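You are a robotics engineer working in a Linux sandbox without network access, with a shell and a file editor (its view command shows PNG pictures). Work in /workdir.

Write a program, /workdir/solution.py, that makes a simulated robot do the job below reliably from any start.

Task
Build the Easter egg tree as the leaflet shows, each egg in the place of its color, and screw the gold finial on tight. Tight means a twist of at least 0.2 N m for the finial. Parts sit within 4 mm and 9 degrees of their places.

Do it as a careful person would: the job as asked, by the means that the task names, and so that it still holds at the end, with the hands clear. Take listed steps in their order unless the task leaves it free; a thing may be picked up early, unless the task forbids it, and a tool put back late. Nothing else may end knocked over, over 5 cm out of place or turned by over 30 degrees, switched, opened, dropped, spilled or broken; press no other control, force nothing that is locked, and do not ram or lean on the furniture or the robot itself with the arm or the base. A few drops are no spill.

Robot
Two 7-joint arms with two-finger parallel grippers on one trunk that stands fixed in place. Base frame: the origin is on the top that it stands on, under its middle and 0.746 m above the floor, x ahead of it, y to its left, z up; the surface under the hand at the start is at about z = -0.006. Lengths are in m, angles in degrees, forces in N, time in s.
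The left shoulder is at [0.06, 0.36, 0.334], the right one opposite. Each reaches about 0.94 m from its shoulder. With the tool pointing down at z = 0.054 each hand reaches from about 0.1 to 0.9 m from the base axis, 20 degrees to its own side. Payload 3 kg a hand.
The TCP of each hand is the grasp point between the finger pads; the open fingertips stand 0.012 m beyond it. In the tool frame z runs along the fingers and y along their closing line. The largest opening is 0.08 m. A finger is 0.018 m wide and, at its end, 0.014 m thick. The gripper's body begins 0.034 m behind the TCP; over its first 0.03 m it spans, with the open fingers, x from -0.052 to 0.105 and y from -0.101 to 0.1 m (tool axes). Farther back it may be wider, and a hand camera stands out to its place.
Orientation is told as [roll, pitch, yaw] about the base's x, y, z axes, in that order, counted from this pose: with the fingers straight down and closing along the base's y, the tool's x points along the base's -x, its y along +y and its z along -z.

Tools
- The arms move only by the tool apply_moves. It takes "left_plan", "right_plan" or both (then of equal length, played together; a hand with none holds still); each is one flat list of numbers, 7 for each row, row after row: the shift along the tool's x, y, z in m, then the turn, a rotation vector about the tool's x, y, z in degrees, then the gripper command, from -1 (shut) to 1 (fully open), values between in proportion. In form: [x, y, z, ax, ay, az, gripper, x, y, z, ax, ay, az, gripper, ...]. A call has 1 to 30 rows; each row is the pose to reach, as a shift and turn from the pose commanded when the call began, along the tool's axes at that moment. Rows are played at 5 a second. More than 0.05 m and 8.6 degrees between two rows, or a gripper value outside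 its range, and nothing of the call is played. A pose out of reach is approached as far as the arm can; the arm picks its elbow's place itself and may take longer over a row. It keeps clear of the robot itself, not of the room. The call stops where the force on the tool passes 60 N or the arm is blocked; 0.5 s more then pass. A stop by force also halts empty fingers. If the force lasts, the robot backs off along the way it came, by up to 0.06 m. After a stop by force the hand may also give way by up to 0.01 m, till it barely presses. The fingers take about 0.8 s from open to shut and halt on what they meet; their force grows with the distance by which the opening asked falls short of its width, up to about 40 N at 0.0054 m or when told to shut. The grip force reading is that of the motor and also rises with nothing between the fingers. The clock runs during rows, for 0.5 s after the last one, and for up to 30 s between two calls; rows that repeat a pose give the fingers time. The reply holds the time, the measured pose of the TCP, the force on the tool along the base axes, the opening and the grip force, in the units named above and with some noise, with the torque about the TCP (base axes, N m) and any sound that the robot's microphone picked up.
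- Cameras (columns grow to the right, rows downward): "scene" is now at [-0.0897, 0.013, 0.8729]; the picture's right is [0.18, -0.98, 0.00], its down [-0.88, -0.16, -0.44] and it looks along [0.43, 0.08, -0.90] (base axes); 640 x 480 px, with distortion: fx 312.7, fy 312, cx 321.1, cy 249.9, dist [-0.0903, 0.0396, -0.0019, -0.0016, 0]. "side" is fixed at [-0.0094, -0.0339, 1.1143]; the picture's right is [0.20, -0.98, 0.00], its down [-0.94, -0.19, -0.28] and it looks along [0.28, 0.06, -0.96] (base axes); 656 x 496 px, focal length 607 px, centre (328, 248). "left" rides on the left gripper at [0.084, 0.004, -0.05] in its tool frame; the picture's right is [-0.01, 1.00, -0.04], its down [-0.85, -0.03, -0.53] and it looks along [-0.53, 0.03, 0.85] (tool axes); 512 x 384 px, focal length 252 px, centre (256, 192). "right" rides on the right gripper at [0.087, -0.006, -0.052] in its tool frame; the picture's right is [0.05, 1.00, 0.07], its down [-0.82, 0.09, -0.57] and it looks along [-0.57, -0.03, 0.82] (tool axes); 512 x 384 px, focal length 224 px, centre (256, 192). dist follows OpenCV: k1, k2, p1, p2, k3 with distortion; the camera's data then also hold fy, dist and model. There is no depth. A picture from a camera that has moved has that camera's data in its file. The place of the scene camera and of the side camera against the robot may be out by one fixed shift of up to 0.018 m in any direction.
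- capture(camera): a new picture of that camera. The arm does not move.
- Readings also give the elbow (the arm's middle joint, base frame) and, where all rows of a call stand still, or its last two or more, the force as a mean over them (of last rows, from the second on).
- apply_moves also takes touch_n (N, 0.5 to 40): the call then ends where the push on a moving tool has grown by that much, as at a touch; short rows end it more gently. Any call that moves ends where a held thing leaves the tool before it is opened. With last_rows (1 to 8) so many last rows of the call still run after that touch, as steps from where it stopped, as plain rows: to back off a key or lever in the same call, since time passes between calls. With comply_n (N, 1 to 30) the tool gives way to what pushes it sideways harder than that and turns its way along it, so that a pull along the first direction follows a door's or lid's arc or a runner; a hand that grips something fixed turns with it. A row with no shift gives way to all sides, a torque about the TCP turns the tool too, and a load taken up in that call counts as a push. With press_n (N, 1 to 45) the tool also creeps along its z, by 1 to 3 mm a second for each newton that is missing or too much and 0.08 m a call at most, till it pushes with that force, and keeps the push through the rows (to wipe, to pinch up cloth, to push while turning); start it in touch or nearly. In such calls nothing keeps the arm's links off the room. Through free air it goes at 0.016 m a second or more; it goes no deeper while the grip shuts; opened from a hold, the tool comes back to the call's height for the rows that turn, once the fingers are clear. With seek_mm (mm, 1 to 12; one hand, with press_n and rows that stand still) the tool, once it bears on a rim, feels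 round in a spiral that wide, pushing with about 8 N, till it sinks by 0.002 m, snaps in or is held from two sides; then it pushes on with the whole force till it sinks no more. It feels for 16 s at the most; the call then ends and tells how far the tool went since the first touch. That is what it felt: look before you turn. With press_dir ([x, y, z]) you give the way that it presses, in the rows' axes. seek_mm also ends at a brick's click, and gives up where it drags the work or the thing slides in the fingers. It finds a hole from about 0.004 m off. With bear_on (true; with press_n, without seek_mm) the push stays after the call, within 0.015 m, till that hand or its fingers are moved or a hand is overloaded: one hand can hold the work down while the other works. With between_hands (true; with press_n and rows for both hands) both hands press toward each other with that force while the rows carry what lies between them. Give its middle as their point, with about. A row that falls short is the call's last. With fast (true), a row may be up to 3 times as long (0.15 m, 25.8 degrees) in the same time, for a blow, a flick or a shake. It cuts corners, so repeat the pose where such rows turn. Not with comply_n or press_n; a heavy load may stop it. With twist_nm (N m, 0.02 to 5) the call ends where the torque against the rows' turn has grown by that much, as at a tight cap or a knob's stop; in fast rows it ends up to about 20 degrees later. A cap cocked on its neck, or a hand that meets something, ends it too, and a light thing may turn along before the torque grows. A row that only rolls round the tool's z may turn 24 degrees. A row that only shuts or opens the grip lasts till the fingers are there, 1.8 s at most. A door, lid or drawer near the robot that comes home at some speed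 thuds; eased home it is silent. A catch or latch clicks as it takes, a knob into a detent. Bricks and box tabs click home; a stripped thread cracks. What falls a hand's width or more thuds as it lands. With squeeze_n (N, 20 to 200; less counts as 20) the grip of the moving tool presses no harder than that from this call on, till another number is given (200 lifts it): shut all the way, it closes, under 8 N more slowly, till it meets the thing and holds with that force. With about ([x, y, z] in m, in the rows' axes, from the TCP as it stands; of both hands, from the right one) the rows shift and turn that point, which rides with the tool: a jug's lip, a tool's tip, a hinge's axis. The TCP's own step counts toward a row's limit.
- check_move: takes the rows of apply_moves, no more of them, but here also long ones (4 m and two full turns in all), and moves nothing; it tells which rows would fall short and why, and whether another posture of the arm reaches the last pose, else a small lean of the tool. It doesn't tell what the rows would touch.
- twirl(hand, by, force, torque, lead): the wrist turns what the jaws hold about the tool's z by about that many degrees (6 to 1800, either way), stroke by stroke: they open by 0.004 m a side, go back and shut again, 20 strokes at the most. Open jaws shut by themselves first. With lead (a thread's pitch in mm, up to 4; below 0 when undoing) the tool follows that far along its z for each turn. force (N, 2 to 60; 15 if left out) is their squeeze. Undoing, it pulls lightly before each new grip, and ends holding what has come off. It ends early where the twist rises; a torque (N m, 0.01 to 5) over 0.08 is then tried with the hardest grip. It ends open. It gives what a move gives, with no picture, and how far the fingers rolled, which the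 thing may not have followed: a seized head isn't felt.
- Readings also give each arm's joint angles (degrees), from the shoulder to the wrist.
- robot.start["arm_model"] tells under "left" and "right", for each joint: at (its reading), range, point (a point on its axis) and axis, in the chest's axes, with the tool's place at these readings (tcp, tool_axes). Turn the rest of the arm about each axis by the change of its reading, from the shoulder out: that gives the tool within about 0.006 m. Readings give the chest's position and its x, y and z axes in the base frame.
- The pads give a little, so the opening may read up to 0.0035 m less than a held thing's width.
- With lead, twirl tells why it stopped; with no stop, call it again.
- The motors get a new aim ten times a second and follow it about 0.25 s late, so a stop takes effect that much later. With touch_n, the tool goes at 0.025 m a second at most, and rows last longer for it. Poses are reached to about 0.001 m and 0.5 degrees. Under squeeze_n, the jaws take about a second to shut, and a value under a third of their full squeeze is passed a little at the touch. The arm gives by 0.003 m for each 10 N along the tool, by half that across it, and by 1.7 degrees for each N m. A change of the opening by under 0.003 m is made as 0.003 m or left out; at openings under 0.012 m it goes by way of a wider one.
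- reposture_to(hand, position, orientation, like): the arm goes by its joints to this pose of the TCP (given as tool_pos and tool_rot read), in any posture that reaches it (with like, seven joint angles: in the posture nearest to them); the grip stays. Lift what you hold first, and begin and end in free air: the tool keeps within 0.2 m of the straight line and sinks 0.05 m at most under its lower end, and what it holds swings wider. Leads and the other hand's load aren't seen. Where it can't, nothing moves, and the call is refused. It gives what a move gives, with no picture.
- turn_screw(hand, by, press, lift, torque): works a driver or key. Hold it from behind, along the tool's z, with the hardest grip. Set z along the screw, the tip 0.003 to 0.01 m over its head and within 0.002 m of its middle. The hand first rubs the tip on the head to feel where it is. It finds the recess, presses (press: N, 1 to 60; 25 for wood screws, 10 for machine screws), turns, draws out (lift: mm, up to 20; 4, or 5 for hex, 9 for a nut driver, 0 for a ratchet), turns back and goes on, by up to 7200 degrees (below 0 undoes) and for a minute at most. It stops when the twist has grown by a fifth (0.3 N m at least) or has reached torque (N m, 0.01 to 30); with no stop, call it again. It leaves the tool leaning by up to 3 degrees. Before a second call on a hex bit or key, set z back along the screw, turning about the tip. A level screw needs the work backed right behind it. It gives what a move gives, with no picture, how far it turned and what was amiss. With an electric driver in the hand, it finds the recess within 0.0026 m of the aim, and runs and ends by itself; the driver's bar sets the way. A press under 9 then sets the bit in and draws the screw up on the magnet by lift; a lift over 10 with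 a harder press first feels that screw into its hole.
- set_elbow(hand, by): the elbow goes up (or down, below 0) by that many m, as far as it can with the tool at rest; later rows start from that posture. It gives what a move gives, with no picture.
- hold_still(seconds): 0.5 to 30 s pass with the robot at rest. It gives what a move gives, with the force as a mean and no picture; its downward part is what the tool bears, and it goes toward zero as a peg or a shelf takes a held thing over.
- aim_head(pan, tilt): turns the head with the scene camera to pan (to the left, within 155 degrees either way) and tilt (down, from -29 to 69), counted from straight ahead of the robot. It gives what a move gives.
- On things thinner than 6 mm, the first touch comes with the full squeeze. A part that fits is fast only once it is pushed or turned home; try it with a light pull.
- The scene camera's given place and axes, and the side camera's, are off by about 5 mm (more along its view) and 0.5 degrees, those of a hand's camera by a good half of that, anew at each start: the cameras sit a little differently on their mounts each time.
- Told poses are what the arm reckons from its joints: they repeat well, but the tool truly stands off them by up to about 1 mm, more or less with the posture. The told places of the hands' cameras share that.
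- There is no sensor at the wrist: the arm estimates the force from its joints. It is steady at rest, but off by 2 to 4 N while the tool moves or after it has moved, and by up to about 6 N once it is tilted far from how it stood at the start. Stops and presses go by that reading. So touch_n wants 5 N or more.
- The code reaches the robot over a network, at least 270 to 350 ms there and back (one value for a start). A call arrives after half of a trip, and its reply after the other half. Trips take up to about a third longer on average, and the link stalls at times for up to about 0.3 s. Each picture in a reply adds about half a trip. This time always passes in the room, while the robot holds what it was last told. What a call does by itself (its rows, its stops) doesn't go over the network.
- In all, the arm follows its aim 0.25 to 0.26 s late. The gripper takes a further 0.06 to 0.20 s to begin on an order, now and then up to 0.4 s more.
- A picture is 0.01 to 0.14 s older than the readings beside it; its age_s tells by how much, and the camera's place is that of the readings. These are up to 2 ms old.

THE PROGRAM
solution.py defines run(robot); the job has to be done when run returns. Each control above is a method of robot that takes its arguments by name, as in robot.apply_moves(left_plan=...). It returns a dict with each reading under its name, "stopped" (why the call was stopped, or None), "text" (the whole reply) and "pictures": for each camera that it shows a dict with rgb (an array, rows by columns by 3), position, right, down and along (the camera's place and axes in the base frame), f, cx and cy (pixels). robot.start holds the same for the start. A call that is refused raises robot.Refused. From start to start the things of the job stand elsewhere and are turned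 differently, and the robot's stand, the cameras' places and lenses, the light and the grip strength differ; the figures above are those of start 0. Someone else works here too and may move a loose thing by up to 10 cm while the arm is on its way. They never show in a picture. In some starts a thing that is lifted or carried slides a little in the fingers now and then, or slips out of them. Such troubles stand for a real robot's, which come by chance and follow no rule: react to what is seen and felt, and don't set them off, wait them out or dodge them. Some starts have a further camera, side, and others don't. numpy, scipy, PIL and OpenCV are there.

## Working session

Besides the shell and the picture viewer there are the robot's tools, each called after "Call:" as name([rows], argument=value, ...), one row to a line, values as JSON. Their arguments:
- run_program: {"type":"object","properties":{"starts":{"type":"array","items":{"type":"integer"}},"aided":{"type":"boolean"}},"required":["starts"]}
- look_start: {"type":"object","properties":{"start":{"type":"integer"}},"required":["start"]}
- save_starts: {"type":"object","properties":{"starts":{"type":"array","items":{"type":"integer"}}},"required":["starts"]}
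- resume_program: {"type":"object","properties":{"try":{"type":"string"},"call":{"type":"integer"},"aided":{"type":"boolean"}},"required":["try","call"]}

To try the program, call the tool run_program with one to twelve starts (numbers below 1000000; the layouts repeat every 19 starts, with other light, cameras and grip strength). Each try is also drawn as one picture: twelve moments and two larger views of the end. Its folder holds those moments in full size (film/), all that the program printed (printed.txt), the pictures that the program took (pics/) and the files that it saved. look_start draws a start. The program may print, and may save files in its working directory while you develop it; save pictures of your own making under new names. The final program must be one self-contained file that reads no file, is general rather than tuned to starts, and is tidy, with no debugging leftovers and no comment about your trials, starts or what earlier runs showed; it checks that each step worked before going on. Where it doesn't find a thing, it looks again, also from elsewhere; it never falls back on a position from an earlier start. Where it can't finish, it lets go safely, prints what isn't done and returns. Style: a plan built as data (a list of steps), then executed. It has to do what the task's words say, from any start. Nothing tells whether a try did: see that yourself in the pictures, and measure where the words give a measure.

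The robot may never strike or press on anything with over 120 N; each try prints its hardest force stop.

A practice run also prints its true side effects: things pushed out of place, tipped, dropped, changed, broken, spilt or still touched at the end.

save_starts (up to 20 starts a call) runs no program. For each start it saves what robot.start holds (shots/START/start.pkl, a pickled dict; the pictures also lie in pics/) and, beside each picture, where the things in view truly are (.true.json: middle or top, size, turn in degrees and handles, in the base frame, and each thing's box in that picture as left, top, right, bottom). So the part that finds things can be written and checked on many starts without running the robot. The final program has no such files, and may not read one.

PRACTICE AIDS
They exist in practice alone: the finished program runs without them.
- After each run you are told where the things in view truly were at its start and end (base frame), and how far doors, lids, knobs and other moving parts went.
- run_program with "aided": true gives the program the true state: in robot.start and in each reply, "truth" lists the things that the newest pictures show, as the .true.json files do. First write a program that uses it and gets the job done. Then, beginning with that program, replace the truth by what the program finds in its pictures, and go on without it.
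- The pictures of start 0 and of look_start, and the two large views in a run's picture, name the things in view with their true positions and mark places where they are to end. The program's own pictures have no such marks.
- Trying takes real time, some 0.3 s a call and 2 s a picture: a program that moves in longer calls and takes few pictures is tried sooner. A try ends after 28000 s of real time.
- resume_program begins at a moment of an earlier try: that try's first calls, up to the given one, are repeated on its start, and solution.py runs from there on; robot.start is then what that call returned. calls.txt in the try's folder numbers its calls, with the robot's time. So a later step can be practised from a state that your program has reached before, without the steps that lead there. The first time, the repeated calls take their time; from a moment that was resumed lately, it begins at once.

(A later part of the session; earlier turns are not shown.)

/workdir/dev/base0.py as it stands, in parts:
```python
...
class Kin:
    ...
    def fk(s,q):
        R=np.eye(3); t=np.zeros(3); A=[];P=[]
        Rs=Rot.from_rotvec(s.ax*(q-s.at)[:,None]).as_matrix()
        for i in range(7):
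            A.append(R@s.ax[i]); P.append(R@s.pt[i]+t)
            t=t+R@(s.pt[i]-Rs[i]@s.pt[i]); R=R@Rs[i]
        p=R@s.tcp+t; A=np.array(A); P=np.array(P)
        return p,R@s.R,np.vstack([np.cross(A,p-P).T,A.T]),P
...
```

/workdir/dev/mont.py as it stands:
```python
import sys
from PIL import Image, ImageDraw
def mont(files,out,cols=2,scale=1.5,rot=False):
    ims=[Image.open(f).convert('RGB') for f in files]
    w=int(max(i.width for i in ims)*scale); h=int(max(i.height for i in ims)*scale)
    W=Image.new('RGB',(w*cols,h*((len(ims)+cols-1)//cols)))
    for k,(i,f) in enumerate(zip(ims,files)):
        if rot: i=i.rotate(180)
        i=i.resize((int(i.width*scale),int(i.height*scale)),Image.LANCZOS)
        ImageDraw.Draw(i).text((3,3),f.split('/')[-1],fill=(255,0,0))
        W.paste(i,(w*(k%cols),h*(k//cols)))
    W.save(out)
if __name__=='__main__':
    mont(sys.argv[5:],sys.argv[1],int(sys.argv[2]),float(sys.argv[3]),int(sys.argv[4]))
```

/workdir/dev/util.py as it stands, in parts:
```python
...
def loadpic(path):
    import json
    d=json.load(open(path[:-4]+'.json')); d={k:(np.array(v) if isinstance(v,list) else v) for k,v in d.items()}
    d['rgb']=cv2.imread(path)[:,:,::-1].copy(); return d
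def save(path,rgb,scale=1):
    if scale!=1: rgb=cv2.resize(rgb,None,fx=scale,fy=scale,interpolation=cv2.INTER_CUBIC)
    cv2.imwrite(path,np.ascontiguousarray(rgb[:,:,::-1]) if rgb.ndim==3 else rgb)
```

```bash
cd /workdir; D=runs/005_start0; sed -n 11p $D/printed.txt; cat > /tmp/t.py <<'EOF'
import sys; sys.path.insert(0,'/workdir')
from dev.base0 import *
from dev.util import *
st=pickle.load(open('/workdir/shots/0/start.pkl','rb'))
import re
l=open('/workdir/runs/005_start0/printed.txt').read().split('\n')[10]
q=np.radians(eval(re.search(r'got (\[.*?\])',l).group(1)))
p,R,J,P=Kin(st,'left').fk(q); print(p.round(3),P.round(3))
L=pickle.load(open('/workdir/runs/005_start0/log.pkl','rb'))
save('/workdir/view/a.png',np.hstack([L[44][2]['rgb'][::-1,::-1][:300,212:],L[27][2]['rgb'][::-1,::-1][:300,:300]]),2)
EOF
python3 /tmp/t.py
```

```text
repost t 26.8 real 1.2 want [  0.4 -35.7  -0.3 145.4  -0.2  70.3   0.2] 1.2e-16 got [20.3, -4.3, -0.3, 113.9, -12.0, 77.2, -34.9] err [ 134.1 -140.    12.3] stopped (left hand): the arm was blocked; the commanded pose is now the measured one ['the left wrist leant on something, up to 105 N', 'stops so far: 1', 'stopped (left hand): the arm was blocked; the commanded pose is now the measured one']
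[0.554 0.221 0.392] [[0.06  0.36  0.334]
 [0.06  0.36  0.334]
 [0.038 0.368 0.649]
 [0.115 0.34  0.655]
 [0.481 0.207 0.604]
 [0.481 0.207 0.604]
 [0.558 0.198 0.489]]
```

View /workdir/view/a.png

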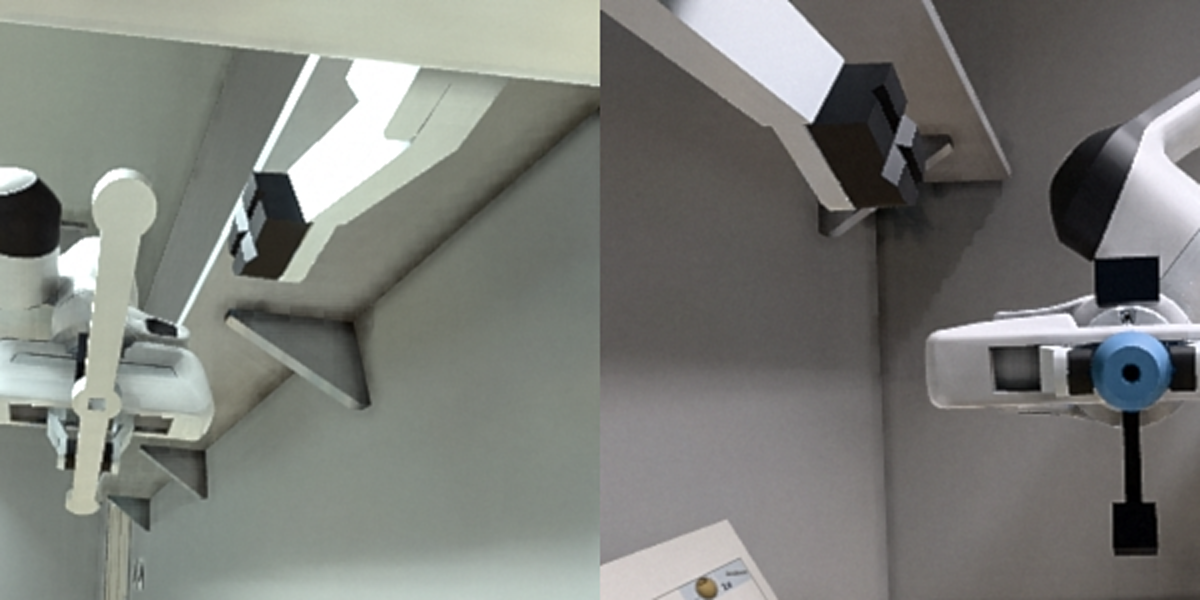

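```bash
cd /workdir; mkdir -p src
cat > src/p0_head.py <<'EOF'
"""Builds the Easter egg tree that the leaflet shows."""
import itertools
from dataclasses import dataclass, field

import cv2
import numpy as np
from scipy.optimize import least_squares, linear_sum_assignment
from scipy.spatial.transform import Rotation

MM = 0.001
EX, EY, EZ = np.eye(3)
SIDES = ("left", "right")


class Trouble(Exception):
    """A step did not work as it was meant to."""


# ---------------------------------------------------------------- geometry

def unit(v):
    v = np.asarray(v, float)
    return v / (np.linalg.norm(v, axis=-1, keepdims=True) + 1e-12)


def length(v):
    return np.linalg.norm(v, axis=-1)


def turn(axis, degrees):
    return Rotation.from_rotvec(unit(axis) * np.radians(degrees)).as_matrix()


def rotvec(matrix):
    return Rotation.from_matrix(matrix).as_rotvec()


def angle_between(a, b):
    return float(np.degrees(np.arccos(np.clip(unit(a) @ unit(b), -1, 1))))


def swing(a, b):
    """The smallest rotation that takes direction a to direction b."""
    axis = np.cross(a, b)
    if length(axis) < 1e-9:
        axis = np.cross(a, EX if abs(unit(a)[0]) < 0.9 else EY)
    return turn(axis, angle_between(a, b))


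def heading(v):
    return float(np.degrees(np.arctan2(v[1], v[0])))


def level(degrees):
    """The horizontal direction with this heading."""
    return turn(EZ, degrees)[:, 0]


def wrap(degrees, period=360.0):
    return (degrees + period / 2) % period - period / 2


class Pose:
    """A rigid placement: the axes as the columns of R, and the origin p."""

    def __init__(self, R=None, p=(0, 0, 0)):
        self.R = np.eye(3) if R is None else np.asarray(R, float)
        self.p = np.array(p, float)

    def __matmul__(self, other):
        return Pose(self.R @ other.R, self.R @ other.p + self.p)

    def __call__(self, points):
        return np.asarray(points, float) @ self.R.T + self.p

    def local(self, points):
        return (np.asarray(points, float) - self.p) @ self.R

    def shifted(self, by):
        return Pose(self.R, self.p + by)

    def nudged(self, six):
        """Shifted and turned along its own axes (m, then radians)."""
        return self @ Pose(Rotation.from_rotvec(six[3:6]).as_matrix(), six[:3])

    def turned_about(self, point, rotation):
        return Pose(rotation @ self.R, point + rotation @ (self.p - point))

    def angle_to(self, other):
        return float(np.degrees(length(rotvec(self.R.T @ other.R))))

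    def toward(self, other, share):
        step = self.inv @ other
        return self.nudged(np.r_[step.p, rotvec(step.R)] * share)

    @property
    def inv(self):
        return Pose(self.R.T, -self.R.T @ self.p)

    @property
    def x(self):
        return self.R[:, 0]

    @property
    def y(self):
        return self.R[:, 1]

    @property
    def z(self):
        return self.R[:, 2]


DOWN = np.diag([-1.0, 1.0, -1.0])


def tool_axes(yaw, tilt=0.0):
    """Fingers down, the camera looking along yaw; a positive tilt raises the camera."""
    return turn(EZ, yaw) @ turn(EY, tilt) @ DOWN


def told_tool(reply, side):
    angles = reply[side + "_tool_rot"]
    return Pose(Rotation.from_euler("xyz", angles, degrees=True).as_matrix() @ DOWN, reply[side + "_tool_pos"])


def told_camera(data):
    axes = np.stack([data["right"], data["down"], data["along"]], 1)
    return Pose(Rotation.from_matrix(axes).as_matrix(), data["position"])


EOF
cat > dev/cal0.py <<'EOF'
import sys,pickle,time; sys.path.insert(0,'/workdir')
exec(open('/workdir/src/p0_head.py').read())
from dev.util import save
class Pic:
    def __init__(s,d,side,mount):
        s.rgb=d['rgb']; s.f=d['f']; s.c=np.array([d['cx'],d['cy']])+OFF; s.told=told_camera(d); s.pose=s.told; s.side=side; s.tool=s.told@mount.inv
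    def project(s,P):
        q=s.pose.local(P); return s.c+s.f*q[...,:2]/np.maximum(q[...,2:],1e-3)
    def dirs(s,uv): return np.c_[(np.atleast_2d(uv)-s.c)/s.f,np.ones(len(np.atleast_2d(uv)))]
OFF=-0.5
st=pickle.load(open('/workdir/shots/0/start.pkl','rb'))
mount={s:told_tool(st,s).inv@told_camera(st['pictures'][s]) for s in SIDES}
LOG=pickle.load(open('/workdir/runs/005_start0/log.pkl','rb'))
pics=[Pic(l[2],l[1],mount[l[1]]) for l in LOG]
if __name__=='__main__':
    use=[pics[i] for i in (0,1,2,3,4,5,6,7,8,9,10,14,15,19,20)]+[Pic(st['pictures']['right'],'right',mount['right'])]
    up=np.array([0.57,0,0.82]); plane=Pose(turn(EZ,2)@np.stack([-EY,unit(up),np.cross(-EY,unit(up))],1),[0.555,0.085,0])
    a,b=np.meshgrid(np.arange(-0.2,0.2,0.001),np.arange(0.3,0.0,-0.001)); G=plane(np.stack([a,b,a*0],-1))
    sift=cv2.SIFT_create(600); F=[]
    for p in use:
        uv=p.project(G).astype(np.float32); g=cv2.remap(cv2.cvtColor(p.rgb,cv2.COLOR_RGB2GRAY),uv[...,0],uv[...,1],cv2.INTER_CUBIC)
        k,d=sift.detectAndCompute(g,None); xy=np.array([x.pt for x in k]); P=plane(np.c_[-0.2+xy[:,0]*.001,0.3-xy[:,1]*.001,0*xy[:,0]])
        F.append((xy,d,p.dirs(p.project(P))))
    M=[]
    for i,j in itertools.combinations(range(len(use)),2):
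        m=[(a.queryIdx,a.trainIdx) for a,b in cv2.BFMatcher().knnMatch(F[i][1],F[j][1],k=2) if a.distance<0.75*b.distance]
        if len(m)<15: continue
        m=np.array(m); H,ok=cv2.findHomography(F[i][0][m[:,0]],F[j][0][m[:,1]],cv2.RANSAC,1.0)
        m=m[ok.ravel()>0][:60]
        if len(m)>=15: M.append((i,j,F[i][2][m[:,0]],F[j][2][m[:,1]]))
    print(len(M),sum(len(m[2]) for m in M))
    def res(x,sp,sr):
        pl=plane.nudged([0,0,x[12],x[13],x[14],0]); out=[]
        e=x[17:].reshape(-1,6)
        C=[pl.inv@p.told.nudged(x[:6] if p.side=='left' else x[6:12]).nudged(e[i]) for i,p in enumerate(use)]
        def hit(i,d):
            d=d*[1,1,1+x[15+(use[i].side=='right')]]
            d=d@C[i].R.T; return C[i].p[:2]-d[:,:2]*(C[i].p[2]/d[:,2:])
        for i,j,a,b in M: out.append(((hit(i,a)-hit(j,b))/0.0007).ravel())
        return np.concatenate(out+[(e/[sp,sp,sp,sr,sr,sr]).ravel(),x[:12]/np.tile([.005]*3+[.01]*3,2),x[15:17]/FS])
    for sp,sr,FS in ((1e-6,1e-6,1e-6),(3e-4,5e-4,1e-2),(3e-4,5e-4,1e-6)):
        r=least_squares(res,np.zeros(17+6*len(use)),args=(sp,sr),loss='soft_l1',x_scale=1e-3); x=r.x
        sd=np.sqrt(np.diag(np.linalg.inv(r.jac.T@r.jac)))
        print('rms mm',np.sqrt(np.mean(r.fun[:-200]**2))*.7)
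        for k in (0,6): print((x[k:k+3]*1000).round(2),np.degrees(x[k+3:k+6]).round(3),'sd',(sd[k:k+3]*1000).round(2),np.degrees(sd[k+3:k+6]).round(3))
        print('f',x[15:17],sd[15:17]); e=x[17:].reshape(-1,6); print('view err',(e[:,:3].std(0)*1000).round(2),np.degrees(e[:,3:].std(0)).round(3))
    pl=plane.nudged([0,0,x[12],x[13],x[14],0]); print(pl.p,pl.z,heading(-pl.z),angle_between(pl.z,EZ))
    pickle.dump(({'left':x[:6],'right':x[6:12]},pl.R,pl.p),open('/workdir/dev/cal0.pkl','wb'))
else:
    fix,*pl=pickle.load(open('/workdir/dev/cal0.pkl','rb')); leaf=Pose(*pl)
    for p in pics: p.pose=p.told.nudged(fix[p.side])
EOF
time python3 dev/cal0.py
```

```text
91 4546
rms mm 0.37708693980364466
[-2.2  -0.59  3.04] [ 0.122 -0.029  0.027] sd [0.05 0.06 0.05] [0.009 0.008 0.007]
[ 1.38  1.36 -4.84] [-0.028  0.005  0.001] sd [0.1  0.07 0.05] [0.011 0.014 0.005]
f [-5.92795137e-09  1.30918194e-08] [1.00002426e-06 1.00012645e-06]
view err [0. 0. 0.] [0. 0. 0.]
rms mm 0.3022062387021651
[-2.09 -0.62  3.57] [ 0.143 -0.048  0.016] sd [0.17 0.23 0.6 ] [0.019 0.021 0.039]
[ 1.54  0.97 -4.75] [-0.041 -0.029 -0.083] sd [0.28 0.39 0.52] [0.028 0.04  0.038]
f [-0.00053986  0.00127879] [0.00077924 0.00102442]
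view err [0.23 0.13 0.14] [0.011 0.007 0.011]
rms mm 0.3024018276146326
[-2.07 -0.65  3.34] [ 0.14  -0.05   0.021] sd [0.16 0.23 0.53] [0.018 0.021 0.039]
[ 1.57  0.94 -4.48] [-0.049 -0.029 -0.082] sd [0.27 0.38 0.46] [0.028 0.04  0.038]
f [-9.12864639e-10  1.21413931e-09] [9.99999817e-07 1.00000066e-06]
view err [0.23 0.12 0.16] [0.012 0.007 0.011]
[0.55293476 0.08492788 0.00143647] [-0.86561177 -0.03363416  0.49958484] 2.2251620096197806 60.027463236155626
real	0m39.591s
user	1m1.615s
sys	0m0.465s
```

```bash
cd /workdir; cat > /tmp/t.py <<'EOF'
import sys; sys.path.insert(0,'/workdir')
from dev.cal0 import *
def tri(obs):
    A=0;b=0
    for i,u,v in obs:
        p=pics[i]; d=unit(p.pose.R@p.dirs([511-u,383-v])[0]); M=np.eye(3)-np.outer(d,d); A=A+M; b=b+M@p.pose.p
    return np.linalg.solve(A,b)
top=tri([(8,272,190),(9,794-512,181),(10,1303-1024,168),(12,286,548-384),(14,1255-1024,580-384),(15,1765-1536,569-384)]); print(top)
tip=tri([(16,205,957-768),(18,1298-1024,962-768)]); hole=tri([(16,270,994-768),(17,738-512,999-768)]); print(tip,hole,length(tip-hole))
def crop(i,c,up,right=None,h=0.025,n=500):
    p=pics[i]; c=np.array(c); up=unit(up); right=unit(np.cross(c-p.pose.p,up)) if right is None else right
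    a,b=np.meshgrid(np.linspace(-h,h,n),np.linspace(h,-h,n)); uv=p.project(c+a[...,None]*right+b[...,None]*up).astype(np.float32)
    im=cv2.remap(p.rgb,uv[...,0],uv[...,1],cv2.INTER_CUBIC)
    for x in np.arange(-h,h,0.005):
        for y in np.arange(-h,h,0.005): cv2.circle(im,(int((x+h)/2/h*n),int((y+h)/2/h*n)),2 if abs(x)<1e-6 or abs(y)<1e-6 else 1,(255,0,0),-1)
    return im
def hitz(i,u,v,z):
    p=pics[i]; d=p.pose.R@p.dirs([511-u,383-v])[0]; return p.pose.p+d*(z-p.pose.p[2])/d[2]
T=pics[30].tool; U=pics[28].tool
ims=[crop(12,top-[0,0,.01],EZ,h=0.015),crop(10,top-[0,0,.01],level(2.2),level(-87.8),h=0.015),crop(18,(tip+hole)/2,tip-hole),crop(17,hole,EZ,unit(np.cross(tip-hole,EZ)),h=0.02),
 crop(29,T.p,EZ,h=0.03),crop(27,U([0,0,0.019]),-U.x,U.y,h=0.02),crop(38,[0.361,0.333,0.024],level(86),level(-4),h=0.02),crop(42,np.array([0.361,0.333,0.024])+0.124*level(86),level(86),level(-4),h=0.02),
 crop(13,[*top[:2],0.04],EZ,h=0.03),crop(17,[0.144,-0.044,0.008],EZ,h=0.02),crop(25,hitz(25,345,1311-1152,0.002),EZ,h=0.015),crop(19,[0.507,-0.007,0.030],EX,-EY,h=0.02)]
save('/workdir/view/a.png',np.vstack([np.hstack(ims[k:k+4]) for k in (0,4,8)]))
EOF
python3 /tmp/t.py
```

```text
[0.39977431 0.08062261 0.20847345]
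[ 0.24148557 -0.03281957  0.01093461] [ 0.21523435 -0.07252884  0.01778123] 0.048091884748003175
```

View /workdir/view/a.png

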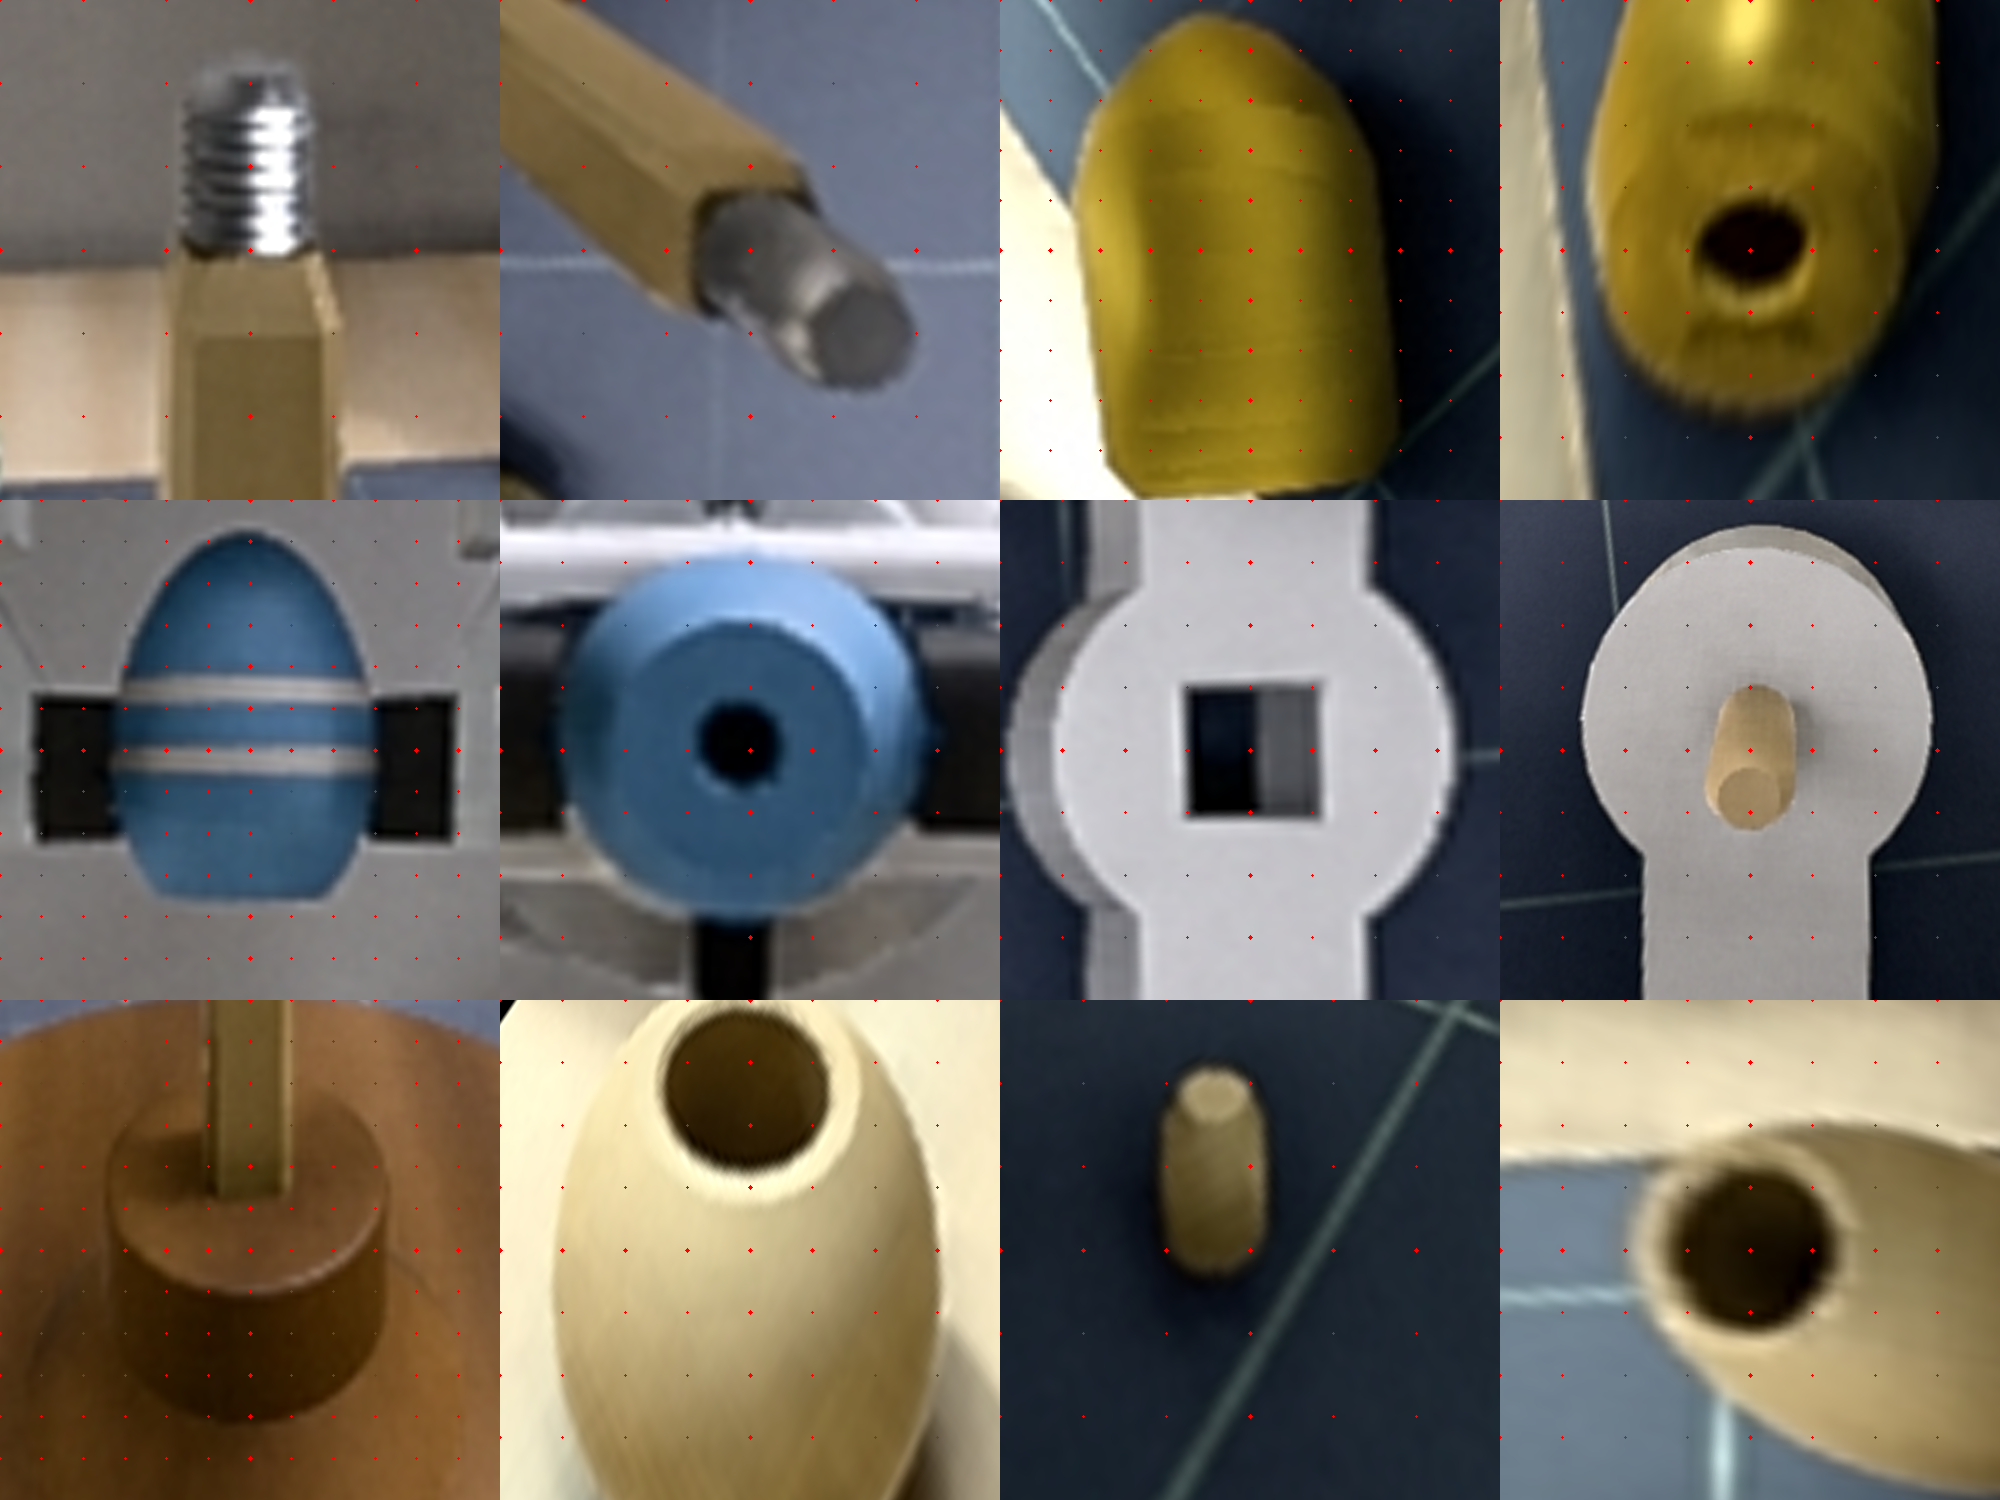

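```bash
cd /workdir; cat > /tmp/t.py <<'EOF'
import sys; sys.path.insert(0,'/workdir')
from dev.cal0 import *
from dev.util import loadpic
F=Pose(turn(EZ,2.2),[0.3998,0.0806,0.002])
def old(run,n):
    side=n.split('_')[1]; p=Pic(loadpic(f'/workdir/runs/{run}_start0/pics/{n}.png'),side,mount[side]); p.pose=p.told.nudged(fix[side]); return p
def hit(p,u,v,z=0,fr=F):
    c=fr.inv@p.pose; d=c.R@p.dirs([511-u,383-v])[0]; return (c.p+d*(z-c.p[2])/d[2]).round(4)
a=old('003','023_left'); b=old('003','030_left'); c=old('003','049_right'); d=old('003','040_right'); e=old('003','021_left')
g=lambda x,y,col,row:((x-640*col)/1.25,(y-480*row)/1.25)
print('mat',hit(a,*g(1069,89,1,0)),hit(c,*g(1598,1255,2,2)),hit(b,*g(171,678,0,1)),hit(d,*g(320,1278,0,2)))
print('rails',hit(b,*g(374,674,0,1),0.012),hit(b,*g(414,940,0,1),0.012),hit(b,*g(287,940,0,1),0.012),hit(b,*g(290,695,0,1),0.012),hit(old('003','035_left'),*g(1424,734,2,1),0.012))
print('pegs',[hit(a,*g(*uv,1,0),0.008) for uv in [(1155,458),(1127,367),(1106,296),(1088,240)]],[hit(c,*g(*uv,2,2),0.005) for uv in [(1490,1399),(1300,1395)]],[hit(e,*g(*uv,0,0),0.005) for uv in [(489,258),(546,255),(603,251),(515,328),(580,325)]])
l=old('003','005_left'); pts=[hit(l,x/1.8,y/1.8,0,leaf) for x,y in [(145,600),(714,565),(770,168),(400,135),(2,165)]]
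print('leaflet',pts,F.local(leaf(pts)).round(4))
l=old('003','012_left'); print('eggs',[hit(l,(x-921)/1.8,(y-691)/1.8,0,leaf)[:2] for x,y in [(1357,1123),(1283,1128),(1312,1126),(1402,1120),(1432,1118),(1351,1071),(1354,1096),(1360,1149),(1362,1168)]])
def crop(p,c,up,right=None,h=0.1,n=500,st=0.01):
    c=np.array(c); up=unit(up); right=unit(np.cross(c-p.pose.p,up)) if right is None else right
    a,b=np.meshgrid(np.linspace(-h,h,n),np.linspace(h,-h,n)); uv=p.project(c+a[...,None]*right+b[...,None]*up).astype(np.float32)
    im=cv2.remap(p.rgb,uv[...,0],uv[...,1],cv2.INTER_CUBIC)
    for x in np.arange(-h,h,st):
        for y in np.arange(-h,h,st): cv2.circle(im,(int((x+h)/2/h*n),int((y+h)/2/h*n)),2 if abs(x)<1e-6 or abs(y)<1e-6 else 1,(255,0,0),-1)
    return im
save('/workdir/view/a.png',np.hstack([crop(pics[9],[0,0,0],EX,-EY),crop(pics[18],[0,0,0],EZ),crop(pics[16],F([0,0,0]),EZ)]))
EOF
python3 /tmp/t.py
```

```text
mat [-0.2026 -0.4051  0.    ] [ 0.1258 -0.4103  0.    ] [0.1296 0.4066 0.    ] [-0.2004 -0.1446  0.    ]
rails [0.1085 0.2036 0.012 ] [-0.0983  0.2084  0.012 ] [-0.0947  0.2851  0.012 ] [0.09   0.2834 0.012 ] [-0.1183  0.2846  0.012 ]
pegs [array([-0.1483,  0.1057,  0.008 ]), array([-0.1489,  0.0362,  0.008 ]), array([-0.1505, -0.0338,  0.008 ]), array([-0.1504, -0.1029,  0.008 ])] [array([ 0.0669, -0.3727,  0.005 ]), array([ 0.067 , -0.3088,  0.005 ])] [array([ 0.068 , -0.1818,  0.005 ]), array([ 0.0672, -0.2457,  0.005 ]), array([ 0.0677, -0.3099,  0.005 ]), array([-0.0113, -0.1811,  0.005 ]), array([-0.0123, -0.2452,  0.005 ])]
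leaflet [array([-0.2063, -0.0026,  0.    ]), array([ 0.2129, -0.0011,  0.    ]), array([0.2113, 0.2711, 0.    ]), array([0.0117, 0.2987, 0.    ]), array([-0.2002,  0.2958,  0.    ])] [[ 0.152   0.2048 -0.0024]
 [ 0.1525 -0.2145 -0.0019]
 [ 0.2885 -0.2134  0.2339]
 [ 0.3024 -0.0138  0.2582]
 [ 0.3011  0.1981  0.256 ]]
eggs [array([0.1029, 0.043 ]), array([0.0668, 0.0427]), array([0.081 , 0.0429]), array([0.1248, 0.0431]), array([0.1393, 0.0432]), array([0.1027, 0.0729]), array([0.1029, 0.059 ]), array([0.103 , 0.0264]), array([0.103 , 0.0136])]
```

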